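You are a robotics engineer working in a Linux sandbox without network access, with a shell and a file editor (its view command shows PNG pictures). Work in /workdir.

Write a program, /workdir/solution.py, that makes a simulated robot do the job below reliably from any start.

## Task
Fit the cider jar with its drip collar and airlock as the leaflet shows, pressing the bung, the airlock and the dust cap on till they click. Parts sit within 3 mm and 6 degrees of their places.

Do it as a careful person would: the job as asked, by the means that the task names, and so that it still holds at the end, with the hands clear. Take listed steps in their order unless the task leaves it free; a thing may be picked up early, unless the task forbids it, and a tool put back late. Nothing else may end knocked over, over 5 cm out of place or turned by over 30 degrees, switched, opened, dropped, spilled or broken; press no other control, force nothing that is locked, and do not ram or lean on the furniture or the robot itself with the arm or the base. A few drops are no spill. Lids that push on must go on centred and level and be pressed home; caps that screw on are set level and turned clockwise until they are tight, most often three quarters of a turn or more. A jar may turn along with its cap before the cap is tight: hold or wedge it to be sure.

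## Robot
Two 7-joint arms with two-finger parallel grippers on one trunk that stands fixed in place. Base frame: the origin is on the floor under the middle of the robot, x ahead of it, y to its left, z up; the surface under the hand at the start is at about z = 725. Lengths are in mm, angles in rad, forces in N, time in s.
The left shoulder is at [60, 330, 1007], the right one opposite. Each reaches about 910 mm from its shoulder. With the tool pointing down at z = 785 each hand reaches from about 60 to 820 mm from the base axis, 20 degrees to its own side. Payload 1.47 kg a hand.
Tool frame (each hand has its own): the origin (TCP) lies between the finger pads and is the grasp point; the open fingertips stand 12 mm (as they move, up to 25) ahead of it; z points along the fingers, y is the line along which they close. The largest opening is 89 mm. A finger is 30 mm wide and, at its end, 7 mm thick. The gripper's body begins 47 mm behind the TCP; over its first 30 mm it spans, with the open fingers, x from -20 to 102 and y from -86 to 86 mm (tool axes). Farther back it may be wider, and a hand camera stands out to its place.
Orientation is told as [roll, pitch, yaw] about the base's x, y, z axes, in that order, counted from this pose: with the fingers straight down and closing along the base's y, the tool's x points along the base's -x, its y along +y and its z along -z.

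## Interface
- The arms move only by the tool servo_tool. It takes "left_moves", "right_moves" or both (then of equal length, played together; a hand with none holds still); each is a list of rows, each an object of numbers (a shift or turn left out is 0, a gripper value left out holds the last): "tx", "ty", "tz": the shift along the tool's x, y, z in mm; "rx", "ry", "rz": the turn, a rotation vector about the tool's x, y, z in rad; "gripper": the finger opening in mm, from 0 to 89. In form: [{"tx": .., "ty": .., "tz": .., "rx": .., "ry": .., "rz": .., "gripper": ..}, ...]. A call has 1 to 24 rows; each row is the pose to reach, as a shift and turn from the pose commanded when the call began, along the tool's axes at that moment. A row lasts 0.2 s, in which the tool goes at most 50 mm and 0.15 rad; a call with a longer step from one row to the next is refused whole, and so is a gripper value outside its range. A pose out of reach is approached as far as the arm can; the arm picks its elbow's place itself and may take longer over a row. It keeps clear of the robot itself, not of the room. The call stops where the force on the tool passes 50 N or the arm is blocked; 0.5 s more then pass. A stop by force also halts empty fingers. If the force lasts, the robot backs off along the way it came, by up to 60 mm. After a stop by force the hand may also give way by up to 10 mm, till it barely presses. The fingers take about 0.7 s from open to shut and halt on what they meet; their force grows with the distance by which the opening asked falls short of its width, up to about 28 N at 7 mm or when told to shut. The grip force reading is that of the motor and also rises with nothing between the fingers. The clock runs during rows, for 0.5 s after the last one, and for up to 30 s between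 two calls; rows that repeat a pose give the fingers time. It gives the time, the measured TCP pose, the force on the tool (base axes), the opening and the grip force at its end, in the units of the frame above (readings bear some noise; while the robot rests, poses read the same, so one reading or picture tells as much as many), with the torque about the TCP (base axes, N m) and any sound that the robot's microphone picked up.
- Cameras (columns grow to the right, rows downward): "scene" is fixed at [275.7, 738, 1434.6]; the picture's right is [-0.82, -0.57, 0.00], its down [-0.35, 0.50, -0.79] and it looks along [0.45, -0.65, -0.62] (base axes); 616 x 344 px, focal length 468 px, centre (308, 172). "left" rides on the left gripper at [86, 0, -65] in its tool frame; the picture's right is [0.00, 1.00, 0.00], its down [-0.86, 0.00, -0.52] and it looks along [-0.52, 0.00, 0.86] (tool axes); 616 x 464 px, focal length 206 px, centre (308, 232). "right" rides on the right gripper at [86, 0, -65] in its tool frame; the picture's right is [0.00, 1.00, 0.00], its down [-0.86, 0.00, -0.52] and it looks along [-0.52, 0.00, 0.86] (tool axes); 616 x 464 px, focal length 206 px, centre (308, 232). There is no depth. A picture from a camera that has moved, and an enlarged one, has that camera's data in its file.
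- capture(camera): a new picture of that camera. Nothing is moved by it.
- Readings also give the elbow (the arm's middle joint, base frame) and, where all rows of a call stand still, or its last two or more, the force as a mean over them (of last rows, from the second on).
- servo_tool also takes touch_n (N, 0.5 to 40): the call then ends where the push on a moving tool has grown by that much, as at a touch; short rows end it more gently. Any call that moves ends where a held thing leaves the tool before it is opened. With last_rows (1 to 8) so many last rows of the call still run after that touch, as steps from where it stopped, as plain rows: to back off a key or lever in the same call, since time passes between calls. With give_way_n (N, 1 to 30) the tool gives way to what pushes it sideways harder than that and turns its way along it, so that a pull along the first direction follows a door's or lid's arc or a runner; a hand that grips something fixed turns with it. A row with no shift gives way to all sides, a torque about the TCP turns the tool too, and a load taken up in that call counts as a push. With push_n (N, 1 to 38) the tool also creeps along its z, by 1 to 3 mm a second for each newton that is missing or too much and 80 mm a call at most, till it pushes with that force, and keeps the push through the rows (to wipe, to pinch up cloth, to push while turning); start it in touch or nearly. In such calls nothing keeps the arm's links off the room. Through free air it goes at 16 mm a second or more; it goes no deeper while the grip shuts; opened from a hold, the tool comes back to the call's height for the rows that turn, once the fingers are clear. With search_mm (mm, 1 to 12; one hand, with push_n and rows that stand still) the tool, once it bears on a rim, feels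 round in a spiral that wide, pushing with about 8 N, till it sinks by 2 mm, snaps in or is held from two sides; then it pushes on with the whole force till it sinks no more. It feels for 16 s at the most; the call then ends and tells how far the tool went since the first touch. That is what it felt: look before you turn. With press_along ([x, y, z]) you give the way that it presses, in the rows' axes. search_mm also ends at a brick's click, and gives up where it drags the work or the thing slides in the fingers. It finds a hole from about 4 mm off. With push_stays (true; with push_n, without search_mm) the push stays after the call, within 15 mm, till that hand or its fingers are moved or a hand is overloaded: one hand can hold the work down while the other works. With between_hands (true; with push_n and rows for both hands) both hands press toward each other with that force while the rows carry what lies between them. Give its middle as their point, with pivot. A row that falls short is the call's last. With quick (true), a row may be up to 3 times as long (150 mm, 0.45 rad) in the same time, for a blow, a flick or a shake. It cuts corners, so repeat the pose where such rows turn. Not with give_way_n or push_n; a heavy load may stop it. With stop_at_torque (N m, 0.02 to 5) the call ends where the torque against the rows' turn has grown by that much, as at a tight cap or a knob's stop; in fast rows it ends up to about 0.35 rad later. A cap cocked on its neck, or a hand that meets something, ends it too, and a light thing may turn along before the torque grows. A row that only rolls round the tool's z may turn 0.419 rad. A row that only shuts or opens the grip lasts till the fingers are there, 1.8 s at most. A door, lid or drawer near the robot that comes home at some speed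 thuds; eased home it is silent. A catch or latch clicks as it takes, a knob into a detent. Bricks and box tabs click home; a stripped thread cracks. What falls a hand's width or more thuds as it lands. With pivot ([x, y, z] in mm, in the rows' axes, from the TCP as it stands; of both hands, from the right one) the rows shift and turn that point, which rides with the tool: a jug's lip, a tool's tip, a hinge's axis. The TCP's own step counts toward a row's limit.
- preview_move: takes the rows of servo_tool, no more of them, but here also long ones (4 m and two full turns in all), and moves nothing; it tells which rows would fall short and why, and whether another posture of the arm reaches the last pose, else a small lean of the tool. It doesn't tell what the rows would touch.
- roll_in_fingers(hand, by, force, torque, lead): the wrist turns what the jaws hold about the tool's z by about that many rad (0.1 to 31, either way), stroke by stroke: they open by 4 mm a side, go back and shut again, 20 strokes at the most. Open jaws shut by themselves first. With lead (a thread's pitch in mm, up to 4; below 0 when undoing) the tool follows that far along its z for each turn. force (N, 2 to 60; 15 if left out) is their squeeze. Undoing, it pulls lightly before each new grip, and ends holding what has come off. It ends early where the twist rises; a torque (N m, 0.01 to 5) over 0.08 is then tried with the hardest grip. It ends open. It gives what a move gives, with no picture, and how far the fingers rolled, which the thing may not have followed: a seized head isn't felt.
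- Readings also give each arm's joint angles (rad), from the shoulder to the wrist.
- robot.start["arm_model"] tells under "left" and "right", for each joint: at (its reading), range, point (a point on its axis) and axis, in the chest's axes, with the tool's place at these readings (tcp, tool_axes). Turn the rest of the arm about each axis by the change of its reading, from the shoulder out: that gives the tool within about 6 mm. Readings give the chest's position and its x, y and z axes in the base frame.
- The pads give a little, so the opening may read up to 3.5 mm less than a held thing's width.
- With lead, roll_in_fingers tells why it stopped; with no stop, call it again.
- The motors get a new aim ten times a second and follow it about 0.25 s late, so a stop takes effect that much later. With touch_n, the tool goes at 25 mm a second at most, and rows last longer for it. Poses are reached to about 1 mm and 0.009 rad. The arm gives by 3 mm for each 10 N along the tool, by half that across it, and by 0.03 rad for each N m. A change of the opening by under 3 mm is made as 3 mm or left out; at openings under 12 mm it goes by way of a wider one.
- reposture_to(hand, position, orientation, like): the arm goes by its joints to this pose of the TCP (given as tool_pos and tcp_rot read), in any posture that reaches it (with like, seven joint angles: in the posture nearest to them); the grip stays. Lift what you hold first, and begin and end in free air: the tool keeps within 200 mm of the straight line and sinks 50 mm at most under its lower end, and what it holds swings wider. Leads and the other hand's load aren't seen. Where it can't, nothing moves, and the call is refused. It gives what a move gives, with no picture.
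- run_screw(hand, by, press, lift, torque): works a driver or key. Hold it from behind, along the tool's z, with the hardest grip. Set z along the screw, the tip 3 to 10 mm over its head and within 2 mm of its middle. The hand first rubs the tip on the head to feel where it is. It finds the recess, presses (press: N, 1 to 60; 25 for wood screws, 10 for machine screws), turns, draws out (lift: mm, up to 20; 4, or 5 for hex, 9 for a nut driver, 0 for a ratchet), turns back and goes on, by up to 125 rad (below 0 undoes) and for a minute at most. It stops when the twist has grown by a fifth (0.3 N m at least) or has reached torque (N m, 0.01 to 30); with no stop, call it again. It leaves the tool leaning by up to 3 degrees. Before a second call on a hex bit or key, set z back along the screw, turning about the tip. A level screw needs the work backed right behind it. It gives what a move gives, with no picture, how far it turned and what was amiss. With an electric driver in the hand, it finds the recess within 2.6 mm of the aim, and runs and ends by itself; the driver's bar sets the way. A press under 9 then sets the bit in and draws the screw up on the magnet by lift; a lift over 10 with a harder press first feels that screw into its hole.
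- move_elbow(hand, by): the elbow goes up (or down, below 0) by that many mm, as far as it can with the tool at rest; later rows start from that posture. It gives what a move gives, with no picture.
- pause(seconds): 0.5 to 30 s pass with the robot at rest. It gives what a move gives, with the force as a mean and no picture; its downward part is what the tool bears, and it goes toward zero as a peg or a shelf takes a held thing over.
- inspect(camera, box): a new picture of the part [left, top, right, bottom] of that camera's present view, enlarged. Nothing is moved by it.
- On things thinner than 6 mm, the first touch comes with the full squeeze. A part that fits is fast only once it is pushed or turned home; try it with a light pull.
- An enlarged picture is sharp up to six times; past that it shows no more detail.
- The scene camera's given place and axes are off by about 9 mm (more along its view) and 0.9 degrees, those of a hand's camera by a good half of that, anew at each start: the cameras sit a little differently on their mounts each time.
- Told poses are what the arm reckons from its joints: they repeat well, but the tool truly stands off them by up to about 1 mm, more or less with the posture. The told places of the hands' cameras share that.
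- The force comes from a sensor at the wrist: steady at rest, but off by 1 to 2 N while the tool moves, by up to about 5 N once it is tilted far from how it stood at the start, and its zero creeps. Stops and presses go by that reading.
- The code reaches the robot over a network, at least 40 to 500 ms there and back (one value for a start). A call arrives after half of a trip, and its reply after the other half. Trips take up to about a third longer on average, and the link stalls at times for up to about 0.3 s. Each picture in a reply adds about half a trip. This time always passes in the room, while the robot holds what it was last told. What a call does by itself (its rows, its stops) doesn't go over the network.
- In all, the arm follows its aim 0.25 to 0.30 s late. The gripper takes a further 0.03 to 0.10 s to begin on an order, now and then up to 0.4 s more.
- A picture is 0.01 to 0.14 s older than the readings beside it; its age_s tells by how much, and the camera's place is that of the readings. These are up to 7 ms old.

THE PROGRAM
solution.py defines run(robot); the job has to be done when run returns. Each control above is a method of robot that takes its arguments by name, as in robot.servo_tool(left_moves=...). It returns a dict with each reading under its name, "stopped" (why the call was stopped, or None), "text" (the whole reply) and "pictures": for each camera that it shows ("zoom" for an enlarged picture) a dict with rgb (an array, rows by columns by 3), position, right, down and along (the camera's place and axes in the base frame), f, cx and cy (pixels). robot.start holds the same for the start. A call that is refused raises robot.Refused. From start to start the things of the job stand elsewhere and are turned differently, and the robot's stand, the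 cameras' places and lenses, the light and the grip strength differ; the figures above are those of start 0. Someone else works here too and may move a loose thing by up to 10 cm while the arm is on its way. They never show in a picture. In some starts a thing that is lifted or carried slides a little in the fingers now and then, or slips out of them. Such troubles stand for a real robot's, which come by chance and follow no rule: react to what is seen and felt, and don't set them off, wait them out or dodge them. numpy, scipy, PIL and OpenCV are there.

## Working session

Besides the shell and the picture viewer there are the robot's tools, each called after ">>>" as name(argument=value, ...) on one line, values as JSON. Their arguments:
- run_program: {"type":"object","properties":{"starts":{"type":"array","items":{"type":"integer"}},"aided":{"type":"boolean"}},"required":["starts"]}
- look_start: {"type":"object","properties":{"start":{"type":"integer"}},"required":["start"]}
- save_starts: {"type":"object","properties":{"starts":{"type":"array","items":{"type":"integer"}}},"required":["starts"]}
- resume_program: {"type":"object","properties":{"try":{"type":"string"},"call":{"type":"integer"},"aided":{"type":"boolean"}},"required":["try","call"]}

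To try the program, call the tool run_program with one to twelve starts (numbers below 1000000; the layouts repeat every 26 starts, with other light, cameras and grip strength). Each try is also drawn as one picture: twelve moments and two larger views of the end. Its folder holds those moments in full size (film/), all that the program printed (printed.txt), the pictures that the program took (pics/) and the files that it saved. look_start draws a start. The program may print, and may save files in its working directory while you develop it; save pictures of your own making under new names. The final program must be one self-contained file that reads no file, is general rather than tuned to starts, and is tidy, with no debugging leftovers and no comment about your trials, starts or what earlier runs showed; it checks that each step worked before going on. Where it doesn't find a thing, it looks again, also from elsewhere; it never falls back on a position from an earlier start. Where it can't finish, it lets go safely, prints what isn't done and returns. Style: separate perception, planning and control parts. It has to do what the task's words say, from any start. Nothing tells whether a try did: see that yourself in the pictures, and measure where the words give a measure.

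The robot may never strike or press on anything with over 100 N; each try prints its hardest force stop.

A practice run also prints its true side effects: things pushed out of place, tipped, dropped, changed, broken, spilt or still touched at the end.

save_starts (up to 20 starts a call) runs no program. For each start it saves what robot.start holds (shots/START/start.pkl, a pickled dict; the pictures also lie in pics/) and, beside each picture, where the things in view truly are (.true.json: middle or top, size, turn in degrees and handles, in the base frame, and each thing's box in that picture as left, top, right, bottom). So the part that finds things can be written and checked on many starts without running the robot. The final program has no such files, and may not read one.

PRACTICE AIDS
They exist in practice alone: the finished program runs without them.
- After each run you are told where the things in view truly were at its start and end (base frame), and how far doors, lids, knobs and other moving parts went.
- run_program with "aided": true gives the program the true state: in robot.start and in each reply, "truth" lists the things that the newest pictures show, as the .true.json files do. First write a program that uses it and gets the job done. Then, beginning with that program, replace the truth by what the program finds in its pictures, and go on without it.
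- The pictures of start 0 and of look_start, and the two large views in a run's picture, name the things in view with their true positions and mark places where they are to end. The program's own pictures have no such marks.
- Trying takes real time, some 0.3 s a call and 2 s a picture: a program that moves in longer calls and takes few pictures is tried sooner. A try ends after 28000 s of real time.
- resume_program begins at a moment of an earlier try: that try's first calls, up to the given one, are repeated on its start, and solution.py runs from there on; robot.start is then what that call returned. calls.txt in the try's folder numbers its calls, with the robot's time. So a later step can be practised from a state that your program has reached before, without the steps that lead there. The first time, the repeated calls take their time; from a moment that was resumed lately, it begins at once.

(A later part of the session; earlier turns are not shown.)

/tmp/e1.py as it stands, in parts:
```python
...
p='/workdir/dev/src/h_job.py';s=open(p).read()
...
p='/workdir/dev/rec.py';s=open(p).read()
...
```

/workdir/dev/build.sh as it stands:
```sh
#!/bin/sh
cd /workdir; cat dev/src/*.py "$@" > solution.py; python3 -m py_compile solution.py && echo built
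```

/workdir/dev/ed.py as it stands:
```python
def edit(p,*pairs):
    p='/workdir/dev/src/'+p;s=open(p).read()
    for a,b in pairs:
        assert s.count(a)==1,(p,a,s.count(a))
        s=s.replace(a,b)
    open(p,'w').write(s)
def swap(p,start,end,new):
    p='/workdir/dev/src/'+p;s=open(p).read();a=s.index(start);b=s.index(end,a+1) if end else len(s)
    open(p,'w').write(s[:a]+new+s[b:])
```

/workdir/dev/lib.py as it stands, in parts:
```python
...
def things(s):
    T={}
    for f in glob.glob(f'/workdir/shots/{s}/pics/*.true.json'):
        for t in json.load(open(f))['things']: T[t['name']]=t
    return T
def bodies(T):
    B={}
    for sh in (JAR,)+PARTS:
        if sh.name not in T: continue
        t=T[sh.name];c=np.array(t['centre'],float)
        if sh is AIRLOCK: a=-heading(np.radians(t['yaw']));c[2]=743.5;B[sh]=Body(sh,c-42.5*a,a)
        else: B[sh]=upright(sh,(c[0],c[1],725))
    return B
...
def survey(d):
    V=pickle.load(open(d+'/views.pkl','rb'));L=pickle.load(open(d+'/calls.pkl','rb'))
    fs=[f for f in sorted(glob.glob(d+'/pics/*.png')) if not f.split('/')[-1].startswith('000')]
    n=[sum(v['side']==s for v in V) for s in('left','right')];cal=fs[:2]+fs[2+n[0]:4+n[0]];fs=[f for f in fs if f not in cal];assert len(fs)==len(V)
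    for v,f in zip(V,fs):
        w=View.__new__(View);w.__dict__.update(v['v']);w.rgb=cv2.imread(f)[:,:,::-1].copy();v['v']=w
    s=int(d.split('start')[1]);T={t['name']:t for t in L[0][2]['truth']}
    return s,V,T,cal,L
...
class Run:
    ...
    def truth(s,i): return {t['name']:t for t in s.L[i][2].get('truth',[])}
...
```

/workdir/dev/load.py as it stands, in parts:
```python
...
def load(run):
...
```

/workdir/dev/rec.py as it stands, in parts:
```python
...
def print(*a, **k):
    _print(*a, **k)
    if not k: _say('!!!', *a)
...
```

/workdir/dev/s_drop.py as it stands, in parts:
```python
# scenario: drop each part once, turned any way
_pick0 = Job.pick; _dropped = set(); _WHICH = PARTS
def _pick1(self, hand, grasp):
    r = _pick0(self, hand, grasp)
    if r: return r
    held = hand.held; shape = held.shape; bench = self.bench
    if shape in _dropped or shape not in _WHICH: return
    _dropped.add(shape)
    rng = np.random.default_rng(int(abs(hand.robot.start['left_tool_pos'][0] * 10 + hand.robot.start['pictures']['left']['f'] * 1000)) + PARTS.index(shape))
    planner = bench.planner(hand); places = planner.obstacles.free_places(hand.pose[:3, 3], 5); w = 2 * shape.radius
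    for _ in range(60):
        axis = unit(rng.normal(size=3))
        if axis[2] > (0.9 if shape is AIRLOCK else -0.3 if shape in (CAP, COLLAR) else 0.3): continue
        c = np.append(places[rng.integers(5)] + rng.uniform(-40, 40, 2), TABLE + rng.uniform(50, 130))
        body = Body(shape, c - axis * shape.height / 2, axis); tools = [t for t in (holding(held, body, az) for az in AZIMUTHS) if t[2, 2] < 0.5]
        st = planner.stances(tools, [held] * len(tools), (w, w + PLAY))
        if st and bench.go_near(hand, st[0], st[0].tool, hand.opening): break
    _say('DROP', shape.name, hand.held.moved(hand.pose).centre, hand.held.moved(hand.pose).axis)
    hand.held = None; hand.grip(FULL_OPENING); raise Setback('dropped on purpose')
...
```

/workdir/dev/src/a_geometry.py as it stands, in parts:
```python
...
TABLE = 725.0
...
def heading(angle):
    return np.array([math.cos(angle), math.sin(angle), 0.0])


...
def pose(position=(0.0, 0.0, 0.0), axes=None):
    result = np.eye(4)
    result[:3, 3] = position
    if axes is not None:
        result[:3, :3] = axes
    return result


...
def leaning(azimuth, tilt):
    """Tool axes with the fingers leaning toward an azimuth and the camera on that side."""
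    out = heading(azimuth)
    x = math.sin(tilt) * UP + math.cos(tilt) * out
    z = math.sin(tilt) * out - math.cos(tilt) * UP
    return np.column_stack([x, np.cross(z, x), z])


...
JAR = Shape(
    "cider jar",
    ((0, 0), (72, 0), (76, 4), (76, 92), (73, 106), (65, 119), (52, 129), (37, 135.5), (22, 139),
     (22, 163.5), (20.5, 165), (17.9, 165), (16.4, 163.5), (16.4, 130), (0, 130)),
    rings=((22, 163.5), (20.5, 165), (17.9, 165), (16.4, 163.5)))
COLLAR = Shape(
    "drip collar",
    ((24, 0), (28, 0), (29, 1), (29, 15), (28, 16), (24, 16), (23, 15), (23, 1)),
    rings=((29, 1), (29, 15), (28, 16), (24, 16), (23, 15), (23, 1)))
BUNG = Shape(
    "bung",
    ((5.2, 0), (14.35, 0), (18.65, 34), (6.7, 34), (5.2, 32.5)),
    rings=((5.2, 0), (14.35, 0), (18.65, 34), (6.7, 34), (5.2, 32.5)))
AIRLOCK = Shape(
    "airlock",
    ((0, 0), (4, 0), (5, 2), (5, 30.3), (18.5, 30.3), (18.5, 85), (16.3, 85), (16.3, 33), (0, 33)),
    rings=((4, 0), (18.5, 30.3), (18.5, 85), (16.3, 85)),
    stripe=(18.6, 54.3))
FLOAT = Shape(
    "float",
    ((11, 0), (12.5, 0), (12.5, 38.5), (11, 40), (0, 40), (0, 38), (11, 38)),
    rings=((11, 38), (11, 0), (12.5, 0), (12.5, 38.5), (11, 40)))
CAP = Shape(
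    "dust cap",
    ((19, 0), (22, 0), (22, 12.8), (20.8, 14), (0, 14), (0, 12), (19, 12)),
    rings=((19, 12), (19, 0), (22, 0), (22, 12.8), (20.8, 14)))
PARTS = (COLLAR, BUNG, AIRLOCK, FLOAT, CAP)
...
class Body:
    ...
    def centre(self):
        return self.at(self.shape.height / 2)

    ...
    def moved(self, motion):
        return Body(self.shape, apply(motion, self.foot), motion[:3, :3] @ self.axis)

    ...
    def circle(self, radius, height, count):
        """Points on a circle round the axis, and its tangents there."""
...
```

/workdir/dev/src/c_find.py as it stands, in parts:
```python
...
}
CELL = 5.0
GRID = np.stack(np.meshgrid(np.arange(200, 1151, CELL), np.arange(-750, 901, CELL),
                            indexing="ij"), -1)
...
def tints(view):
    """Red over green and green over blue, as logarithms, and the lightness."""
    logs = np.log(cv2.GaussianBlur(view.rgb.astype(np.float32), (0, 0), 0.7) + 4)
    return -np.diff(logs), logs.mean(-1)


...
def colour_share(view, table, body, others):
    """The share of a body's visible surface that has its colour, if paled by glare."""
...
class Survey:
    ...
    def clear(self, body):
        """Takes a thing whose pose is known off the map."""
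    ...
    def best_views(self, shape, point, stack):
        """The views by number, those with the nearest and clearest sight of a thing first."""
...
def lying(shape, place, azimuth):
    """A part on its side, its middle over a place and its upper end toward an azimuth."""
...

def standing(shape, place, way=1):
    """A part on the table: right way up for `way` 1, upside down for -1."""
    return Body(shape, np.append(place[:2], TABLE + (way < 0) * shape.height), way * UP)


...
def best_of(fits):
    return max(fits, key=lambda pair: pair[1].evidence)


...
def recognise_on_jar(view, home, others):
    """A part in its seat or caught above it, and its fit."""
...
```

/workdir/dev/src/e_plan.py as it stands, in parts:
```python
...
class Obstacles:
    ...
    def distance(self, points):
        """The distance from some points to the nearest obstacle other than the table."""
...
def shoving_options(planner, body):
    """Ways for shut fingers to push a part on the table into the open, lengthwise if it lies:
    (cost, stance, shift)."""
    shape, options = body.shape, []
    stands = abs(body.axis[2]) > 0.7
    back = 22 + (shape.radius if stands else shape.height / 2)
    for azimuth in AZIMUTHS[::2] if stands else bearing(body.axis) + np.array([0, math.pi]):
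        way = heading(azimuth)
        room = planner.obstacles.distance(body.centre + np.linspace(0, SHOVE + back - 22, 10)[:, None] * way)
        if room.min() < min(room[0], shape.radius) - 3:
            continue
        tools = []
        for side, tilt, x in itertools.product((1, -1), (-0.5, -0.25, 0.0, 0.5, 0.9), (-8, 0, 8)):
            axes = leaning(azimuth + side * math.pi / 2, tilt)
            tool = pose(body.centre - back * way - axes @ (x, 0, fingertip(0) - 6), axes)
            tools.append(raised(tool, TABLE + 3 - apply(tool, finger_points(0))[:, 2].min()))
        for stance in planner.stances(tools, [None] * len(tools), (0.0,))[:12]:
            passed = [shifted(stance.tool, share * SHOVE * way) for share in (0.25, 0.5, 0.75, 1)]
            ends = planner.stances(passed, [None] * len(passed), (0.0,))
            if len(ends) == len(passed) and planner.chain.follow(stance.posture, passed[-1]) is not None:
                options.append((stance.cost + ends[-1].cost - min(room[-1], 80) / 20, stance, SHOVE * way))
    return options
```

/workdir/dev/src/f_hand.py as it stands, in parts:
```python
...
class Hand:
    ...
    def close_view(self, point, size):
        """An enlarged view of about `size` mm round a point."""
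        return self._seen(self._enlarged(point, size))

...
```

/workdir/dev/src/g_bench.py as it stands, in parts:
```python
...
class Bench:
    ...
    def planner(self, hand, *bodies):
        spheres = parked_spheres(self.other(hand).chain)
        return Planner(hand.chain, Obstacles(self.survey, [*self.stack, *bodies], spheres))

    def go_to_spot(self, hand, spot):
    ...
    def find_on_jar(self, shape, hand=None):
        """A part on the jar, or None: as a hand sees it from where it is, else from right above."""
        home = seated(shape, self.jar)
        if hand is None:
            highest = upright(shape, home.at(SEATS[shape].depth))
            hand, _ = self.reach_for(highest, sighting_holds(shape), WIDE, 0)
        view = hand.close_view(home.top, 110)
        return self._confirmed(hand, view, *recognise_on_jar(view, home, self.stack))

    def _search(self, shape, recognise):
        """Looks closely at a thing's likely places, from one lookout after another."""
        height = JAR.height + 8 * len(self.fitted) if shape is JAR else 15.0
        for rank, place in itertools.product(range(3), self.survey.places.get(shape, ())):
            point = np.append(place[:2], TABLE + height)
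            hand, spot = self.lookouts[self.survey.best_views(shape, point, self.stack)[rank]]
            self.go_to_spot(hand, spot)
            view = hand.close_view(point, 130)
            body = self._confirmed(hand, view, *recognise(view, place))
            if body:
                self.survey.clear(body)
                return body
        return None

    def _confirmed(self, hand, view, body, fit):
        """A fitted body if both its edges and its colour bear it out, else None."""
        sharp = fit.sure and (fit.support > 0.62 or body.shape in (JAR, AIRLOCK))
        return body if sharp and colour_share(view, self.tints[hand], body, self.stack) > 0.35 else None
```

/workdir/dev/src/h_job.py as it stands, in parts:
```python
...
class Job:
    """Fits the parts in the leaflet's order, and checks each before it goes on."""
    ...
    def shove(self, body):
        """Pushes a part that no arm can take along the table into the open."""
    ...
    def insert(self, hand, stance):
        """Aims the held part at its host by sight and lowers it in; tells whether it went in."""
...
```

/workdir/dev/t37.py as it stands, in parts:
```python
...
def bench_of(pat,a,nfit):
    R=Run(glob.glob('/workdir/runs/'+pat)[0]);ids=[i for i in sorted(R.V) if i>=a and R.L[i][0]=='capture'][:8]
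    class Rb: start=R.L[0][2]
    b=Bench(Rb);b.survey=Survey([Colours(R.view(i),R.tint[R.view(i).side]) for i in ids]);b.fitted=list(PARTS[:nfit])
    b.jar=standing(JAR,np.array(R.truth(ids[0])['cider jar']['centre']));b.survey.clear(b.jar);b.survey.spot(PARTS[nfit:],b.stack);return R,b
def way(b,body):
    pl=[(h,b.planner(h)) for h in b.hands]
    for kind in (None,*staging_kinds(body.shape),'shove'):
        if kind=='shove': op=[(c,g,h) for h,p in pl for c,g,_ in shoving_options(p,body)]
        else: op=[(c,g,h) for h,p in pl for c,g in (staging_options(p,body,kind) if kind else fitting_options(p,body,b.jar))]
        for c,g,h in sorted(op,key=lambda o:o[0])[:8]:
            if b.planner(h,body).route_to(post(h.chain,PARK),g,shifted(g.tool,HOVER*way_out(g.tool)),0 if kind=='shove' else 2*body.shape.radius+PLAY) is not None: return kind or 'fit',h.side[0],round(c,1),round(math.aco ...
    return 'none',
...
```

```bash
cd /workdir && cat > dev/t38.py <<'EOF'
exec(open('/workdir/dev/t37.py').read().split("if __name__")[0])
R=Run(glob.glob('/workdir/runs/040*57')[0]);a=[int(l.split()[0]) for l in R.tr if 'DROP' in l][-1];R,b=bench_of('040*57',a,3)
body=lying(FLOAT,np.array([643,86,737.]),math.radians(165));b.survey.clear(body);p=b.planner(b.hands[0])
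for az in (165,-15):
    way_=heading(math.radians(az));print(p.obstacles.distance(body.centre+np.linspace(0,110,12)[:,None]*way_))
i0,j0=((np.array([560,-20])-GRID[0,0])/CELL).astype(int)
for r in b.survey.heights[i0:i0+36:1,j0:j0+36]: print(' '.join('%2d'%((x-725)/10) if x>725 else ' .' for x in r))
EOF
OMP_NUM_THREADS=1 python3 dev/t38.py
```

```text
[13.  12.5 13.5 15.  18.  21.5 26.  31.5 37.5 44.  51.  58. ]
[13.   14.5  17.5  21.   20.   20.98 15.   15.   10.   10.98 12.98 19.98]
 .  .  .  .  .  .  .  .  .  .  .  .  .  .  .  .  .  .  .  .  .  .  .  .  .  .  .  .  .  .  .  .  .  .  .  .
 .  .  .  .  .  .  .  .  .  .  .  .  .  .  .  .  .  .  .  .  .  .  .  .  .  .  .  .  .  .  .  .  .  .  .  .
 .  .  .  .  .  .  .  .  .  .  .  .  .  .  .  .  .  .  .  .  .  .  .  .  .  .  .  .  .  .  .  .  .  .  .  .
 .  .  .  .  .  .  .  .  .  1  1  .  .  .  .  .  .  .  .  .  .  .  .  .  .  .  .  .  .  .  .  .  .  .  .  .
 .  .  .  .  .  .  .  1  1  1  1  1  1  .  .  .  .  .  .  .  .  .  .  .  .  .  .  .  .  .  .  .  .  .  .  .
 .  .  .  .  .  .  1  1  1  1  1  1  1  1  .  .  .  .  .  .  .  .  .  .  .  .  .  .  .  .  .  .  .  .  .  .
 .  .  .  .  .  1  1  1  1  1  1  1  1  1  .  .  .  .  .  .  .  .  .  .  .  .  .  .  .  .  .  .  .  .  .  .
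 .  .  .  .  .  1  1  1  1  1  1  1  1  1  .  .  .  .  .  .  .  .  .  .  .  .  .  .  .  .  .  .  .  .  .  .
 .  .  .  .  .  1  1  1  1  1  1  1  1  1  .  .  .  .  .  .  .  .  .  .  .  .  .  .  .  .  .  .  .  .  .  .
 .  .  .  .  .  1  1  1  1  1  1  1  1  1  .  .  .  .  .  .  .  .  .  .  .  .  .  .  .  .  .  .  .  .  .  .
 .  .  .  .  .  1  1  1  1  1  1  1  1  1  .  .  .  .  .  .  .  .  .  .  .  .  .  .  .  .  .  .  .  .  .  .
 .  .  .  .  .  .  1  1  1  1  1  1  1  .  .  .  .  .  .  .  .  .  .  .  .  .  .  .  .  .  .  .  .  .  .  .
 .  .  .  .  .  .  .  .  1  1  1  .  .  .  .  .  .  .  .  .  .  .  .  .  .  .  .  .  .  .  .  .  .  .  .  .
 .  .  .  .  .  .  .  .  .  .  .  .  .  .  .  .  .  .  .  .  .  .  .  .  .  .  .  .  .  .  .  .  .  .  .  .
 .  .  .  .  .  .  .  .  .  .  .  .  .  .  .  .  .  .  .  .  .  .  .  .  .  .  .  .  .  .  .  .  .  .  .  .
 .  .  .  .  .  .  .  .  .  .  .  .  .  .  .  .  .  .  .  .  .  .  .  .  .  .  .  .  .  .  .  .  .  .  .  .
 .  .  .  .  .  .  .  .  .  .  .  .  .  .  .  .  .  .  .  .  .  .  .  .  .  .  .  .  .  .  .  .  .  .  .  .
 .  .  .  .  .  .  .  .  .  .  .  .  .  .  .  .  .  .  .  .  .  .  .  .  .  .  .  .  .  .  .  .  .  .  .  .
 4  4  4  4  4  4  4  4  4  4  4  4  4  4  .  .  .  .  .  .  .  .  .  .  .  .  .  .  .  .  .  .  .  .  .  .
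 5  5  5  5  5  5  5  5  5  5  5  5  5  5  .  .  .  .  .  .  .  .  .  .  .  .  .  .  .  .  .  .  .  .  .  .
 5  5  6  6  6  6  6  7  7  7  6  5  5  4  4  .  .  .  .  .  .  .  .  .  .  .  .  .  .  .  .  .  .  .  .  .
 5  5  6  6  7  7  8  8  7  7  6  5  5  4  4  .  .  .  .  .  .  .  .  .  .  .  .  .  .  .  .  .  .  .  .  .
 5  5  6  6  7  7  8  8  7  7  6  5  5  4  4  .  .  .  .  .  .  .  .  .  .  .  .  .  .  .  .  .  .  .  .  .
 5  5  6  6  7  7  8  7  7  7  6  5  5  4  4  .  .  .  .  .  .  .  .  .  .  .  .  .  .  .  .  .  .  .  .  .
 5  5  6  6  7  7  8  7  7  6  6  5  5  4  4  .  .  .  .  .  .  .  .  .  .  .  .  .  .  .  .  .  .  .  .  .
 5  5  6  6  7  7  8  7  7  6  6  5  5  4  4  .  .  .  .  .  .  .  .  .  .  .  .  .  .  .  .  .  .  .  .  .
 5  5  6  6  7  7  8  7  7  6  6  5  5  4  .  .  .  .  .  .  .  .  .  .  .  .  .  .  .  .  .  .  .  .  .  .
 5  5  6  6  7  7  8  7  7  6  6  5  5  4  4  .  .  .  .  .  .  .  .  .  .  .  .  .  .  .  .  .  .  .  .  .
 5  5  6  6  7  7  8  7  7  6  6  5  5  4  4  .  .  .  .  .  .  .  .  .  .  .  .  .  .  .  .  .  .  .  .  .
 5  5  6  6  7  7  8  7  7  6  6  5  5  4  4  .  .  .  .  .  .  .  .  .  .  .  .  .  .  .  .  .  .  .  .  .
 5  5  6  6  7  7  7  7  7  6  6  5  5  4  4  .  .  .  .  .  .  .  .  .  .  .  .  .  .  .  .  .  .  .  .  .
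 5  5  6  6  6  6  6  6  6  6  6  5  5  4  4  .  .  .  .  .  .  .  .  .  .  .  .  .  .  .  .  .  .  .  .  .
 5  5  5  5  5  5  5  5  5  5  5  5  5  4  4  .  .  .  .  .  .  .  .  .  .  .  .  .  .  .  .  .  .  .  .  .
 4  4  4  4  4  4  4  4  4  4  4  4  4  4  4  .  .  .  .  .  .  .  .  .  .  .  .  .  .  .  .  .  .  .  .  .
 4  4  4  4  4  4  4  4  4  3  3  3  3  3  .  .  .  .  .  .  .  .  .  .  .  .  .  .  .  .  .  .  .  .  .  .
 .  .  .  .  .  .  .  .  .  .  .  .  .  .  .  .  .  .  .  .  .  .  .  .  .  .  .  .  .  .  .  .  .  .  .  .
```

```bash
cd /workdir && python3 - <<'EOF'
import sys; sys.path.insert(0,'/workdir/dev'); from ed import *
edit('e_plan.py',('''        for side, tilt, x in itertools.product((1, -1), (-0.5, -0.25, 0.0, 0.5, 0.9), (-8, 0, 8)):
            axes = leaning(azimuth + side * math.pi / 2, tilt)
''','''        for side, tilt, x in itertools.product((-1.87, -1.57, -1.27, 1.27, 1.57, 1.87),
                                               np.arange(-0.5, 1.0, 0.12), (-9, 0, 9)):
            axes = leaning(azimuth + side, tilt)
'''))
swap('g_bench.py','    def _search(self','XXXX' and None,'''    def _search(self, shape, recognise):
        """Looks closely at a thing's likely places, from one lookout after another. Labels and
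        drawings can pass for a part, so a middling fit counts only if there is no better one."""
        height = JAR.height + 8 * len(self.fitted) if shape is JAR else 15.0
        for rank in range(3):
            found = []
            for place in self.survey.places.get(shape, ()):
                point = np.append(place[:2], TABLE + height)
                hand, spot = self.lookouts[self.survey.best_views(shape, point, self.stack)[rank]]
                self.go_to_spot(hand, spot)
                view = hand.close_view(point, 130)
                body, fit = recognise(view, place)
                if self._confirmed(hand, view, body, fit):
                    found.append((body, fit))
                    if fit.support > LEAST_SUPPORT[shape] + 0.1:
                        break
            if found:
                body, _ = best_of(found)
                self.survey.clear(body)
                return body
        return None

    def _confirmed(self, hand, view, body, fit):
        """Whether both its edges and its colour bear a fitted body out."""
        return (fit.sure and fit.support > LEAST_SUPPORT[body.shape]
                and colour_share(view, self.tints[hand], body, self.stack) > 0.35)
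''')
edit('g_bench.py',('''        return self._confirmed(hand, view, *recognise_on_jar(view, home, self.stack))
''','''        body, fit = recognise_on_jar(view, home, self.stack)
        return body if self._confirmed(hand, view, body, fit) else None
'''))
edit('c_find.py',('''CELL = 5.0
''','''LEAST_SUPPORT = {JAR: 0.45, COLLAR: 0.6, BUNG: 0.6, AIRLOCK: 0.45, FLOAT: 0.64, CAP: 0.6}
CELL = 5.0
'''))
EOF
cat > dev/t39.py <<'EOF'
exec(open('/workdir/dev/t37.py').read().split("if __name__")[0])
R=Run(glob.glob('/workdir/runs/040*57')[0]);a=[int(l.split()[0]) for l in R.tr if 'DROP' in l][-1];R,b=bench_of('040*57',a,3)
body=lying(FLOAT,np.array([643,86,737.]),math.radians(165));b.survey.clear(body);t=time.time();print(way(b,body),time.time()-t)
for sh in (FLOAT,AIRLOCK,BUNG):
    b.fitted=list(PARTS[:PARTS.index(sh)]);out=[]
    for az in range(0,360,45):
        a=math.radians(az);out.append(way(b,lying(sh,b.jar.foot+(76+sh.radius)*heading(a),a+math.pi/2))[0])
    print(sh.name,out)
for sh in (FLOAT,BUNG,CAP,COLLAR):
    b.fitted=list(PARTS[:PARTS.index(sh)]);out=[]
    for az in range(0,360,45):
        a=math.radians(az);out.append(way(b,standing(sh,b.jar.foot+(77+sh.radius)*heading(a)))[0])
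    print('standing',sh.name,out)
EOF
OMP_NUM_THREADS=1 python3 dev/t39.py; grep -h recognise_on_jar runs/039*/trace.txt runs/040*/trace.txt runs/037*/trace.txt | sed 's/.*recognise_on_jar \([a-z ]*\) \[.*sup \([0-9.]*\) n \([0-9]*\).*/\1,\2,\3/' | sort -t, -k1,1 -k2,2n | awk -F, 'c[$1]++<3'
```

```text
('none',) 1.843778133392334
float ['none', 'none', 'shove', 'shove', 'shove', 'shove', 'none', 'none']
airlock ['none', 'none', 'shove', 'shove', 'shove', 'shove', 'none', 'none']
bung ['none', 'none', 'shove', 'shove', 'shove', 'shove', 'none', 'none']
standing float ['none', 'none', 'lying', 'lying', 'lying', 'lying', 'none', 'none']
standing bung ['none', 'none', 'fit', 'fit', 'fit', 'fit', 'none', 'none']
standing dust cap ['none', 'none', 'fit', 'fit', 'fit', 'fit', 'none', 'none']
standing drip collar ['none', 'none', 'fit', 'fit', 'fit', 'fit', 'none', 'none']
airlock,0.81,228
airlock,0.81,246
airlock,0.81,246
bung,0.78,147
bung,0.78,147
bung,0.78,147
drip collar,0.32,139
drip collar,0.33,135
drip collar,0.34,173
dust cap,0.43,163
dust cap,0.69,172
dust cap,0.74,166
float,0.52,144
float,0.55,144
float,0.59,144
```

```bash
cd /workdir && python3 - <<'EOF'
p='/workdir/dev/s_drop.py';s=open(p).read()
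s=s.replace("_WHICH = PARTS","_WHICH = PARTS[1:]").replace("+ PARTS.index(shape))","+ PARTS.index(shape) + 7)").replace("rng.uniform(50, 130)","rng.uniform(45, 90)").replace("for _ in range(60)","for _ in range(150)").replace("-0.3 if shape in (CAP, COLLAR) else 0.3","-0.1")
s+='''_fetch0 = Job.fetch; _shoved = set()
def _fetch1(self, body):
    if body.shape in _dropped and body.shape in (AIRLOCK, FLOAT) and body.shape not in _shoved and body.tilt > 1:
        _shoved.add(body.shape); return self.shove(body)
    return _fetch0(self, body)
Job.fetch = _fetch1
'''
open(p,'w').write(s)
EOF
dev/build.sh dev/rec.py dev/s_drop.py
cat > dev/t40.py <<'EOF'
exec(open('/workdir/dev/t37.py').read().split("if __name__")[0])
from collections import Counter
rng=np.random.default_rng(0);C=Counter();done=set()
for d in sorted(glob.glob('/workdir/runs/0[34][790]_start*')):
    s=int(d.split('start')[1])%26
    if s in done or '030_' in d: continue
    done.add(s);R,b=bench_of(d.split('/')[-1],0,0);B=bodies(R.truth(0))
    if len(B)<6: B=bodies(things(s))
    for k,sh in enumerate(PARTS):
        if sh not in B: continue
        b.fitted=list(PARTS[:k]);b.survey.clear(B[sh]);ob=b.planner(b.hands[0]).obstacles;n=0
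        while n<6:
            body=B[sh].moved(pose(rng.uniform(60,100)*heading(rng.uniform(0,6.3))))
            pts=np.vstack([body.circle(r,z,12)[0] for r,z in sh.outside]);pts[:,2]=730
            if ob.distance(pts).min()<8: continue
            n+=1;w=way(b,body);C[sh.name,w[0]]+=1
            if w[0] in('none','shove'): print(s,sh.name,body.centre.round(),'from',B[sh].centre.round(),'jar',b.jar.foot[:2],'gap %.0f'%ob.distance(pts).min(),w,flush=True)
print(len(done),sorted(C.items()))
EOF
OMP_NUM_THREADS=1 nohup python3 dev/t40.py > /tmp/t40.out 2>&1 &
```

```text
built
```

>>> run_program(starts=[52,54,55,56,58,59,60,61,63,66,71,72], aided=true)

```text
start 52: the program ran to its end; ended at 1348 s after 763 calls; force stops 0; side effects: cj cap is still touched; picture: runs/041_start52/film.png
truly, at the start (base frame, mm): cider jar middle [676.0, 97.0, 807.0], turned -148.0 degrees; drip collar middle [602.0, 303.0, 733.0], turned 111.0 degrees; float middle [674.0, -53.0, 745.0], turned -167.0 degrees; bung middle [473.0, 170.0, 742.0], turned 153.0 degrees; airlock middle [808.0, -71.0, 743.0], turned -52.0 degrees; dust cap middle [521.0, -37.0, 732.0], turned 164.0 degrees; airlock holder middle [690.0, -140.0, 739.0], turned -90.0 degrees
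truly, at the end (base frame, mm): cider jar middle [676.0, 97.0, 807.0], turned -148.0 degrees; drip collar middle [676.0, 97.0, 871.0], turned 89.0 degrees; float middle [677.0, 97.0, 932.0], turned 128.0 degrees; bung middle [676.0, 97.0, 892.0], turned 162.0 degrees; airlock middle [676.0, 97.0, 922.0], turned -163.0 degrees; dust cap middle [182.0, 60.0, 737.0], turned 180.0 degrees
bung: dropped on purpose
bung: it is not where it was
airlock: dropped on purpose
float: dropped on purpose
dust cap: dropped on purpose
dust cap: it is not where it was
dust cap: it is not where it was
dust cap: it is not where it was
dust cap: it is not where it was
dust cap: it is not where it was
dust cap: it is not where it was
dust cap: it is not where it was
Not fitted: dust cap.

start 54: the program ran to its end; ended at 858 s after 552 calls; force stops 0; side effects: none; picture: runs/041_start54/film.png
truly, at the start (base frame, mm): cider jar middle [694.0, 135.0, 807.0], turned -89.0 degrees; drip collar middle [828.0, 378.0, 733.0], turned -22.0 degrees; float middle [656.0, 280.0, 745.0], turned 27.0 degrees; bung middle [720.0, 359.0, 742.0], turned 178.0 degrees; airlock middle [500.0, 198.0, 743.0], turned 114.0 degrees; dust cap middle [824.0, 186.0, 732.0], turned 130.0 degrees
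truly, at the end (base frame, mm): cider jar middle [694.0, 135.0, 807.0], turned -89.0 degrees; drip collar middle [694.0, 134.0, 871.0], turned -33.0 degrees; float middle [694.0, 135.0, 932.0], turned 83.0 degrees; bung middle [694.0, 135.0, 892.0], turned 166.0 degrees; airlock middle [694.0, 135.0, 922.0], turned 151.0 degrees; dust cap middle [694.0, 135.0, 960.0], turned 62.0 degrees
bung: dropped on purpose
bung: it is not where it was
airlock: dropped on purpose
float: dropped on purpose
dust cap: dropped on purpose
All parts are fitted.

start 55: the program ran to its end; ended at 1093 s after 763 calls; force stops 0; side effects: none; picture: runs/041_start55/film.png
truly, at the start (base frame, mm): cider jar middle [614.0, 153.0, 807.0], turned 143.0 degrees; drip collar middle [778.0, 345.0, 733.0], turned -169.0 degrees; float middle [841.0, 197.0, 745.0], turned 129.0 degrees; bung middle [672.0, 321.0, 742.0], turned 2.0 degrees; airlock middle [782.0, 265.0, 743.0], turned 4.0 degrees; dust cap middle [562.0, -135.0, 732.0], turned -3.0 degrees; airlock holder middle [790.0, 10.0, 739.0], turned -90.0 degrees
truly, at the end (base frame, mm): cider jar middle [614.0, 153.0, 807.0], turned 143.0 degrees; drip collar middle [614.0, 154.0, 871.0], turned -146.0 degrees; float middle [613.0, 152.0, 932.0], turned -162.0 degrees; bung middle [614.0, 153.0, 892.0], turned 50.0 degrees; airlock middle [614.0, 153.0, 922.0], turned -139.0 degrees; dust cap middle [614.0, 153.0, 960.0], turned 176.0 degrees
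bung: dropped on purpose
bung: it is not where it was
airlock: dropped on purpose
float: dropped on purpose
float: no arm can take it where it lies
float: it left the fingers
dust cap: it left the fingers
dust cap: it left the fingers
dust cap: it left the fingers
All parts are fitted.

start 56: the program ran to its end; ended at 868 s after 609 calls; force stops 0; side effects: none; picture: runs/041_start56/film.png
truly, at the start (base frame, mm): cider jar middle [573.0, 118.0, 807.0], turned 101.0 degrees; drip collar middle [656.0, 299.0, 733.0], turned 95.0 degrees; float middle [547.0, -34.0, 745.0], turned -20.0 degrees; bung middle [716.0, 48.0, 742.0], turned -105.0 degrees; airlock middle [833.0, 53.0, 743.0], turned -47.0 degrees; dust cap middle [494.0, -207.0, 732.0], turned 77.0 degrees; airlock holder middle [690.0, -140.0, 739.0], turned -90.0 degrees
truly, at the end (base frame, mm): cider jar middle [573.0, 118.0, 807.0], turned 101.0 degrees; drip collar middle [574.0, 118.0, 871.0], turned 72.0 degrees; float middle [574.0, 118.0, 932.0], turned 2.0 degrees; bung middle [573.0, 118.0, 892.0], turned -104.0 degrees; airlock middle [573.0, 118.0, 922.0], turned -128.0 degrees; dust cap middle [573.0, 118.0, 960.0], turned 84.0 degrees
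bung: dropped on purpose
airlock: dropped on purpose
airlock: no arm can take it where it lies
float: dropped on purpose
dust cap: dropped on purpose
All parts are fitted.

start 58: the program ran to its end; ended at 1103 s after 665 calls; force stops 0; side effects: none; picture: runs/041_start58/film.png
truly, at the start (base frame, mm): cider jar middle [502.0, 208.0, 807.0], turned -35.0 degrees; drip collar middle [695.0, 376.0, 733.0], turned -25.0 degrees; float middle [614.0, -56.0, 745.0], turned -10.0 degrees; bung middle [644.0, 242.0, 742.0], turned -6.0 degrees; airlock middle [587.0, -245.0, 743.0], turned 88.0 degrees; dust cap middle [781.0, -90.0, 732.0], turned 24.0 degrees
truly, at the end (base frame, mm): cider jar middle [502.0, 208.0, 807.0], turned -35.0 degrees; drip collar middle [503.0, 209.0, 871.0], turned -23.0 degrees; float middle [502.0, 208.0, 932.0], turned -35.0 degrees; bung middle [502.0, 208.0, 892.0], turned -1.0 degrees; airlock middle [502.0, 208.0, 922.0], turned -104.0 degrees; dust cap middle [502.0, 208.0, 960.0], turned 28.0 degrees
bung: dropped on purpose
airlock: dropped on purpose
float: dropped on purpose
float: it left the fingers
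float: it left the fingers
dust cap: dropped on purpose
All parts are fitted.

start 59: the program ran to its end; ended at 1332 s after 720 calls; force stops 0; side effects: cj cap on the floor; picture: runs/041_start59/film.png
truly, at the start (base frame, mm): cider jar middle [569.0, -33.0, 807.0], turned -119.0 degrees; drip collar middle [559.0, 252.0, 733.0], turned -131.0 degrees; float middle [617.0, -190.0, 745.0], turned 29.0 degrees; bung middle [845.0, 188.0, 742.0], turned -130.0 degrees; airlock middle [651.0, 157.0, 743.0], turned -73.0 degrees; dust cap middle [835.0, -21.0, 732.0], turned 5.0 degrees
truly, at the end (base frame, mm): cider jar middle [569.0, -33.0, 807.0], turned -119.0 degrees; drip collar middle [569.0, -33.0, 871.0], turned -154.0 degrees; float middle [568.0, -33.0, 932.0], turned -83.0 degrees; bung middle [569.0, -33.0, 892.0], turned -164.0 degrees; airlock middle [569.0, -33.0, 922.0], turned 63.0 degrees
bung: dropped on purpose
airlock: dropped on purpose
float: dropped on purpose
dust cap: dropped on purpose
dust cap: it was not found
dust cap: it was not found
dust cap: it was not found
dust cap: it was not found
dust cap: it was not found
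dust cap: it was not found
dust cap: it was not found
Not fitted: dust cap.

start 60: the program ran to its end; ended at 919 s after 625 calls; force stops 0; side effects: none; picture: runs/041_start60/film.png
truly, at the start (base frame, mm): cider jar middle [599.0, 141.0, 807.0], turned 135.0 degrees; drip collar middle [764.0, 547.0, 733.0], turned -169.0 degrees; float middle [669.0, 349.0, 745.0], turned 159.0 degrees; bung middle [754.0, 338.0, 742.0], turned 135.0 degrees; airlock middle [663.0, -41.0, 743.0], turned -175.0 degrees; dust cap middle [771.0, -133.0, 732.0], turned 84.0 degrees
truly, at the end (base frame, mm): cider jar middle [599.0, 141.0, 807.0], turned 135.0 degrees; drip collar middle [600.0, 140.0, 871.0], turned 146.0 degrees; float middle [601.0, 141.0, 932.0], turned 159.0 degrees; bung middle [599.0, 141.0, 892.0], turned -176.0 degrees; airlock middle [599.0, 141.0, 922.0], turned 81.0 degrees; dust cap middle [599.0, 141.0, 960.0], turned -31.0 degrees
bung: dropped on purpose
airlock: dropped on purpose
airlock: no arm can take it where it lies
float: dropped on purpose
dust cap: dropped on purpose
All parts are fitted.

start 61: the program ran to its end; ended at 764 s after 455 calls; force stops 0; side effects: none; picture: runs/041_start61/film.png
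truly, at the start (base frame, mm): cider jar middle [545.0, 86.0, 807.0], turned -153.0 degrees; drip collar middle [635.0, 367.0, 733.0], turned 136.0 degrees; float middle [640.0, -99.0, 745.0], turned -158.0 degrees; bung middle [731.0, 44.0, 742.0], turned 161.0 degrees; airlock middle [547.0, -71.0, 743.0], turned 19.0 degrees; dust cap middle [619.0, -252.0, 732.0], turned -12.0 degrees
truly, at the end (base frame, mm): cider jar middle [545.0, 86.0, 807.0], turned -153.0 degrees; drip collar middle [545.0, 86.0, 871.0], turned 114.0 degrees; float middle [640.0, -99.0, 745.0], turned -158.0 degrees; bung middle [545.0, 86.0, 892.0], turned -90.0 degrees; airlock middle [938.0, 10.0, 744.0], turned 169.0 degrees; dust cap middle [619.0, -252.0, 732.0], turned -12.0 degrees
bung: dropped on purpose
airlock: dropped on purpose
airlock: no arm can take it where it lies
airlock: no arm can take it where it lies
airlock: no arm can take it where it lies
airlock: no arm can take it where it lies
airlock: no arm can take it where it lies
airlock: no arm can take it where it lies
airlock: no arm can take it where it lies
Not fitted: airlock, float, dust cap.

start 63: the program ran to its end; ended at 957 s after 527 calls; force stops 0; side effects: none; picture: runs/041_start63/film.png
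truly, at the start (base frame, mm): cider jar middle [485.0, 127.0, 807.0], turned -32.0 degrees; drip collar middle [652.0, 340.0, 733.0], turned -133.0 degrees; float middle [632.0, -87.0, 745.0], turned 164.0 degrees; bung middle [656.0, 85.0, 742.0], turned 98.0 degrees; airlock middle [831.0, -36.0, 743.0], turned -138.0 degrees; dust cap middle [623.0, -202.0, 732.0], turned -119.0 degrees
truly, at the end (base frame, mm): cider jar middle [485.0, 127.0, 807.0], turned -32.0 degrees; drip collar middle [485.0, 127.0, 871.0], turned -167.0 degrees; float middle [485.0, 127.0, 932.0], turned -146.0 degrees; bung middle [485.0, 127.0, 892.0], turned 41.0 degrees; airlock middle [485.0, 127.0, 922.0], turned -154.0 degrees; dust cap middle [485.0, 127.0, 960.0], turned 59.0 degrees
bung: dropped on purpose
airlock: dropped on purpose
float: dropped on purpose
dust cap: dropped on purpose
All parts are fitted.

start 66: the program ran to its end; ended at 1229 s after 689 calls; force stops 0; side effects: cj lock on the floor; picture: runs/041_start66/film.png
truly, at the start (base frame, mm): cider jar middle [476.0, 131.0, 807.0], turned 151.0 degrees; drip collar middle [481.0, 299.0, 733.0], turned 105.0 degrees; float middle [676.0, 48.0, 745.0], turned -24.0 degrees; bung middle [504.0, 443.0, 742.0], turned 8.0 degrees; airlock middle [553.0, -151.0, 743.0], turned -110.0 degrees; dust cap middle [515.0, -43.0, 732.0], turned 53.0 degrees; airlock holder middle [690.0, -40.0, 739.0], turned -90.0 degrees
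truly, at the end (base frame, mm): cider jar middle [476.0, 131.0, 807.0], turned 151.0 degrees; drip collar middle [476.0, 131.0, 871.0], turned 82.0 degrees; float middle [676.0, 48.0, 745.0], turned -24.0 degrees; bung middle [476.0, 131.0, 892.0], turned -72.0 degrees; dust cap middle [515.0, -43.0, 732.0], turned 53.0 degrees
bung: dropped on purpose
airlock: dropped on purpose
airlock: it was not found
airlock: it was not found
airlock: it was not found
airlock: it was not found
airlock: it was not found
airlock: it was not found
airlock: it was not found
Not fitted: airlock, float, dust cap.

start 71: the program ran to its end; ended at 862 s after 543 calls; force stops 0; side effects: none; picture: runs/041_start71/film.png
truly, at the start (base frame, mm): cider jar middle [601.0, 282.0, 807.0], turned -44.0 degrees; drip collar middle [675.0, 51.0, 733.0], turned -148.0 degrees; float middle [716.0, -386.0, 745.0], turned -113.0 degrees; bung middle [508.0, 97.0, 742.0], turned 135.0 degrees; airlock middle [514.0, -196.0, 743.0], turned 143.0 degrees; dust cap middle [619.0, -140.0, 732.0], turned -149.0 degrees; airlock holder middle [690.0, -240.0, 739.0], turned -90.0 degrees
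truly, at the end (base frame, mm): cider jar middle [601.0, 282.0, 807.0], turned -44.0 degrees; drip collar middle [601.0, 283.0, 871.0], turned -125.0 degrees; float middle [600.0, 283.0, 932.0], turned -69.0 degrees; bung middle [601.0, 282.0, 892.0], turned 159.0 degrees; airlock middle [601.0, 282.0, 922.0], turned -145.0 degrees; dust cap middle [601.0, 282.0, 960.0], turned -120.0 degrees
bung: dropped on purpose
airlock: dropped on purpose
float: dropped on purpose
dust cap: dropped on purpose
All parts are fitted.

start 72: the program ran to its end; ended at 663 s after 424 calls; force stops 0; side effects: none; picture: runs/041_start72/film.png
truly, at the start (base frame, mm): cider jar middle [723.0, 385.0, 807.0], turned -161.0 degrees; drip collar middle [477.0, 387.0, 733.0], turned 151.0 degrees; float middle [589.0, -118.0, 745.0], turned 20.0 degrees; bung middle [599.0, 176.0, 742.0], turned -52.0 degrees; airlock middle [449.0, -104.0, 743.0], turned -26.0 degrees; dust cap middle [592.0, -237.0, 732.0], turned 66.0 degrees
truly, at the end (base frame, mm): cider jar middle [723.0, 385.0, 807.0], turned -161.0 degrees; drip collar middle [724.0, 385.0, 871.0], turned 151.0 degrees; float middle [589.0, -118.0, 745.0], turned 20.0 degrees; bung middle [723.0, 385.0, 892.0], turned -28.0 degrees; airlock middle [630.0, -50.0, 744.0], turned 177.0 degrees; dust cap middle [592.0, -237.0, 732.0], turned 66.0 degrees
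bung: dropped on purpose
airlock: dropped on purpose
airlock: no arm can take it where it lies
airlock: no arm can take it where it lies
airlock: no arm can take it where it lies
airlock: no arm can take it where it lies
airlock: no arm can take it where it lies
airlock: no arm can take it where it lies
airlock: no arm can take it where it lies
Not fitted: airlock, float, dust cap.
```

```bash
cd /workdir; cat /tmp/t40.out | cut -c1-400; cat > dev/t41.py <<'EOF'
import sys,glob,re,pickle
for d in sorted(glob.glob('runs/'+sys.argv[1])):
    L=pickle.load(open(d+'/calls.pkl','rb'));out=[];last=None
    for l in open(d+'/trace.txt'):
        m=re.match(r' *(\d+) (DROP|shove|set_down|reseat|press|lower|!!!) (.*)',l)
        r=re.match(r' *(\d+) +recognise_part (.*?) \[(.*?)\] \[(.*?)\] sup (\S+)',l)
        if r and float(r[5])>.57:
            z=float(r[4].split()[2]);k='up' if z>.7 else 'INV' if z<-.7 else 'lie';c=[round(float(x)) for x in r[3].split()];x='%s(%d,%d)'%(k,*c[:2])
            if x!=last: out.append(r[1]+':'+x)
            last=x
        if m:
            t=m[3].split(' t=')[0]
            if m[2]=='DROP': out.append('\n   '+m[1]+' DROP '+t.split('[')[0])
            elif m[2]=='!!!':
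                if 'purpose' not in t: out.append(m[1]+':!'+t.split(': ')[-1][:18])
            else: out.append(m[1]+':'+m[2])
    print(d[5:],*out)
EOF
python3 dev/t41.py '041*' | cut -c1-420
```

```text
12 airlock [892. 149. 744.] from [793. 159. 744.] jar [534. 156.] gap 30 ('none',)
12 airlock [855. 109. 744.] from [793. 159. 744.] jar [534. 156.] gap 55 ('shove', 'l', np.float64(-0.1), 0.58)
12 airlock [852. 112. 744.] from [793. 159. 744.] jar [534. 156.] gap 55 ('shove', 'l', np.float64(0.1), 0.58)
15 bung [913. -25. 742.] from [832. -74. 742.] jar [729. 155.] gap 65 ('none',)
15 bung [894. -21. 742.] from [832. -74. 742.] jar [729. 155.] gap 60 ('none',)
16 bung [936. -12. 742.] from [860. -50. 742.] jar [720. 137.] gap 22 ('none',)
16 bung [936. -53. 742.] from [860. -50. 742.] jar [720. 137.] gap 61 ('none',)
16 bung [ 933. -101.  742.] from [860. -50. 742.] jar [720. 137.] gap 80 ('none',)
16 bung [923. -43. 742.] from [860. -50. 742.] jar [720. 137.] gap 54 ('none',)
17 airlock [642.  -1. 744.] from [713.  57. 744.] jar [528.  -9.] gap 14 ('none',)
18 float [705.  -1. 745.] from [793.  -9. 745.] jar [608.  20.] gap 10 ('none',)
0 airlock [880. -50. 744.] from [808. -71. 744.] jar [676.  97.] gap 60 ('shove', 'r', np.float64(-2.3), 0.82)
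0 airlock [ 890. -102.  744.] from [808. -71. 744.] jar [676.  97.] gap 100 ('shove', 'r', np.float64(-2.8), 0.82)
0 airlock [ 888. -104.  744.] from [808. -71. 744.] jar [676.  97.] gap 100 ('shove', 'r', np.float64(-2.8), 0.82)
2 dust cap [828. 114. 732.] from [824. 186. 732.] jar [694. 135.] gap 38 ('none',)
2 dust cap [833. 115. 732.] from [824. 186. 732.] jar [694. 135.] gap 43 ('none',)
3 airlock [862. 211. 744.] from [782. 265. 744.] jar [614. 153.] gap 10 ('none',)
3 float [935. 198. 745.] from [841. 197. 745.] jar [614. 153.] gap 100 ('none',)
4 airlock [873. -13. 744.] from [833.  53. 744.] jar [573. 118.] gap 100 ('none',)
4 airlock [906.  89. 744.] from [833.  53. 744.] jar [573. 118.] gap 80 ('none',)
4 airlock [855. -44. 744.] from [833.  53. 744.] jar [573. 118.] gap 100 ('shove', 'r', np.float64(-3.6), 0.7)
11 airlock [903. -22. 744.] from [831. -36. 744.] jar [485. 127.] gap 100 ('none',)
11 airlock [899.  19. 744.] from [831. -36. 744.] jar [485. 127.] gap 95 ('none',)
11 airlock [922.   3. 744.] from [831. -36. 744.] jar [485. 127.] gap 100 ('none',)
1 airlock [923. 139. 744.] from [845. 178. 744.] jar [644. 211.] gap 100 ('none',)
1 airlock [776. 236. 744.] from [845. 178. 744.] jar [644. 211.] gap 14 ('none',)
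1 airlock [902. 198. 744.] from [845. 178. 744.] jar [644. 211.] gap 65 ('none',)
1 airlock [928. 217. 744.] from [845. 178. 744.] jar [644. 211.] gap 45 ('none',)
5 airlock [808.   9. 744.] from [798. -51. 744.] jar [657. 174.] gap 40 ('shove', 'r', np.float64(-1.2), 0.46)
5 airlock [852. -93. 744.] from [798. -51. 744.] jar [657. 174.] gap 88 ('shove', 'r', np.float64(-2.9), 0.7)
5 airlock [792.  25. 744.] from [798. -51. 744.] jar [657. 174.] gap 24 ('shove', 'r', np.float64(0.4), 0.46)
5 airlock [860. -61. 744.] from [798. -51. 744.] jar [657. 174.] gap 91 ('shove', 'r', np.float64(-3.1), 0.82)
7 bung [854. 257. 742.] from [845. 188. 742.] jar [569. -33.] gap 10 ('none',)
7 dust cap [915.  -6. 732.] from [835. -21. 732.] jar [569. -33.] gap 100 ('none',)
9 airlock [598.  -8. 744.] from [547. -71. 744.] jar [545.  86.] gap 14 ('shove', 'l', np.float64(-3.7), 0.14)
10 airlock [753. 161. 744.] from [813. 190. 744.] jar [628. 193.] gap 34 ('shove', 'l', np.float64(-1.0), 0.1)
10 airlock [755. 167. 744.] from [813. 190. 744.] jar [628. 193.] gap 34 ('shove', 'l', np.float64(-1.3), 0.1)
10 airlock [879. 229. 744.] from [813. 190. 744.] jar [628. 193.] gap 16 ('none',)
10 airlock [759. 157. 744.] from [813. 190. 744.] jar [628. 193.] gap 42 ('shove', 'l', np.float64(-0.8), 0.1)
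24 [(('airlock', 'fit'), 111), (('airlock', 'lying'), 6), (('airlock', 'none'), 13), (('airlock', 'shove'), 14), (('bung', 'fit'), 137), (('bung', 'none'), 7), (('drip collar', 'fit'), 144), (('dust cap', 'fit'), 141), (('dust cap', 'none'), 3), (('float', 'fit'), 142), (('float', 'none'), 2)]
041_start52 52:up(602,303) 71:lower 79:up(473,170) 
   89 DROP bung  128:!it is not where it 161:up(406,188) 180:lower 207:press 239:lie(809,-72) 
   256 DROP airlock  299:shove 340:lie(484,125) 366:lower 393:up(675,-53) 
   407 DROP float  444:up(668,-66) 466:lower 475:up(522,-38) 
   489 DROP dust cap  523:lie(188,62) 527:!it is not where it 564:!it is not where it 601:!it is not where it 633:lie(189,61) 644:!it is not where it 677:lie(188,62) 681:!it is not where it 717:!it is not where it 749:lie(188,61) 760:!it is not where it 763:!dust cap.
041_start54 48:up(829,381) 66:lower 73:up(721,360) 
   82 DROP bung  115:up(720,360) 120:!it is not where it 153:up(773,378) 171:lower 193:lie(501,200) 
   206 DROP airlock  241:lie(476,-60) 241:shove 282:lie(494,11) 307:lower 329:up(658,283) 
   338 DROP float  370:lie(656,260) 370:shove 410:lie(679,328) 435:lower 445:up(827,189) 
   465 DROP dust cap  498:up(465,132) 518:lower 523:press 552:!All parts are fitt
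041_start55 52:up(778,347) 72:lower 80:up(672,322) 
   90 DROP bung  127:!it is not where it 159:up(747,326) 179:lower 200:lie(781,265) 
   215 DROP airlock  249:lie(479,66) 249:shove 290:lie(441,134) 317:lower 343:up(841,199) 
   353 DROP float  386:lie(842,178) 386:shove 386:!no arm can take it 425:set_down 460:lie(527,-1) 472:!it left the finger 499:lie(534,-7) 523:lower 535:up(564,-135) 546:!it left the finger 577:INV(732,-150) 587:set_down 591:!it left the finger 620:INV(589,-118) 631:set_down 632:!it left the finger 661:INV(587,-118) 672:set_down 710:lie(453,-104) 733:lower 738:press 763:!All parts are fitt
041_start56 51:up(658,299) 70:lower 77:up(717,48) 
   86 DROP bung  117:up(718,46) 136:lower 155:lie(834,53) 
   173 DROP airlock  206:lie(734,273) 206:shove 206:!no arm can take it 250:set_down 291:lie(451,15) 319:lower 340:up(547,-34) 
   350 DROP float  378:lie(583,-61) 378:shove 412:lie(532,-1) 437:lower 449:up(496,-205) 
   465 DROP dust cap  503:INV(488,-119) 514:set_down 551:lie(512,-164) 575:lower 580:press 608:!All parts are fitt
041_start58 49:up(696,376) 68:lower 76:up(646,242) 
   85 DROP bung  135:lower 156:lie(587,-245) 
   169 DROP airlock  208:lie(536,-90) 208:shove 251:lie(499,-161) 274:lower 298:up(614,-57) 
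   315 DROP float  348:lie(759,195) 348:shove 388:lie(737,272) 400:!it left the finger 432:lie(770,317) 443:set_down 445:!it left the finger 474:lie(705,-66) 498:lower 507:up(782,-91) 
   524 DROP dust cap  552:INV(501,-59) 563:set_down 602:lie(483,-103) 628:lower 633:press 664:!All parts are fitt
041_start59 46:up(558,252) 65:lower 72:up(844,188) 
   81 DROP bung  116:up(844,189) 134:lower 158:lie(649,157) 
   173 DROP airlock  206:lie(782,88) 206:shove 245:lie(769,153) 269:lower 292:up(618,-191) 
   307 DROP float  341:lie(456,-161) 341:shove 378:lie(460,-243) 399:lower 409:up(835,-22) 
   427 DROP dust cap  473:!it was not found 512:!it was not found 550:!it was not found 589:!it was not found 632:!it was not found 671:!it was not found 718:!it was not found 720:!dust cap.
041_start60 47:up(765,548) 67:lower 74:up(755,338) 
   87 DROP bung  119:lie(518,191) 145:lower 170:lie(664,-39) 
   181 DROP airlock  215:lie(616,14) 215:shove 215:!no arm can take it 245:lie(615,14) 255:set_down 294:lie(451,-89) 319:lower 345:up(669,350) 
   359 DROP float  392:lie(481,89) 392:shove 432:lie(467,11) 459:lower 469:up(771,-132) 
   483 DROP dust cap  520:INV(695,-15) 533:set_down 574:lie(450,31) 596:lower 601:press 625:!All parts are fitt
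041_start61 49:up(637,367) 67:lower 75:up(733,44) 
   84 DROP bung  118:lie(735,15) 150:lower 170:press 205:lie(546,-71) 
   227 DROP airlock  264:lie(940,9) 264:shove 264:!no arm can take it 295:shove 295:!no arm can take it 328:lie(938,10) 328:shove 328:!no arm can take it 360:lie(940,9) 360:shove 360:!no arm can take it 391:shove 391:!no arm can take it 422:lie(940,10) 422:shove 422:!no arm can take it 453:lie(940,9) 453:shove 453:!no arm can take it 455:!airlock, float, du
041_start63 48:up(651,340) 66:lower 74:up(656,85) 
   84 DROP bung  117:lie(676,105) 137:lower 155:lie(831,-36) 
   171 DROP airlock  209:lie(405,-166) 209:shove 251:lie(453,-207) 273:lower 294:up(632,-88) 
   303 DROP float  335:lie(589,14) 335:shove 381:lie(589,-54) 405:lower 418:up(622,-202) 
   435 DROP dust cap  471:up(553,-183) 494:lower 499:press 527:!All parts are fitt
041_start66 48:up(480,299) 68:lower 75:up(502,443) 
   85 DROP bung  136:lower 158:lie(553,-150) 
   171 DROP airlock  242:!it was not found 319:!it was not found 389:!it was not found 466:!it was not found 538:!it was not found 615:!it was not found 687:!it was not found 689:!airlock, float, du
041_start71 50:up(677,50) 68:lower 75:up(510,96) 
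   85 DROP bung  116:up(510,95) 134:lower 158:lie(515,-195) 
   170 DROP airlock  217:shove 258:lie(580,-24) 280:lower 308:up(716,-385) 
   322 DROP float  360:lie(414,-20) 360:shove 403:lie(488,6) 424:lower 433:up(620,-140) 
   446 DROP dust cap  482:up(620,-138) 505:lower 510:press 543:!All parts are fitt
041_start72 50:up(478,388) 68:lower 76:up(601,177) 
   86 DROP bung  138:lower 163:lie(449,-104) 
   180 DROP airlock  213:lie(632,-48) 213:shove 213:!no arm can take it 246:lie(631,-51) 246:shove 246:!no arm can take it 278:lie(632,-49) 278:shove 278:!no arm can take it 318:shove 318:!no arm can take it 349:shove 349:!no arm can take it 389:shove 389:!no arm can take it 422:lie(631,-51) 422:shove 422:!no arm can take it 424:!airlock, float, du
```

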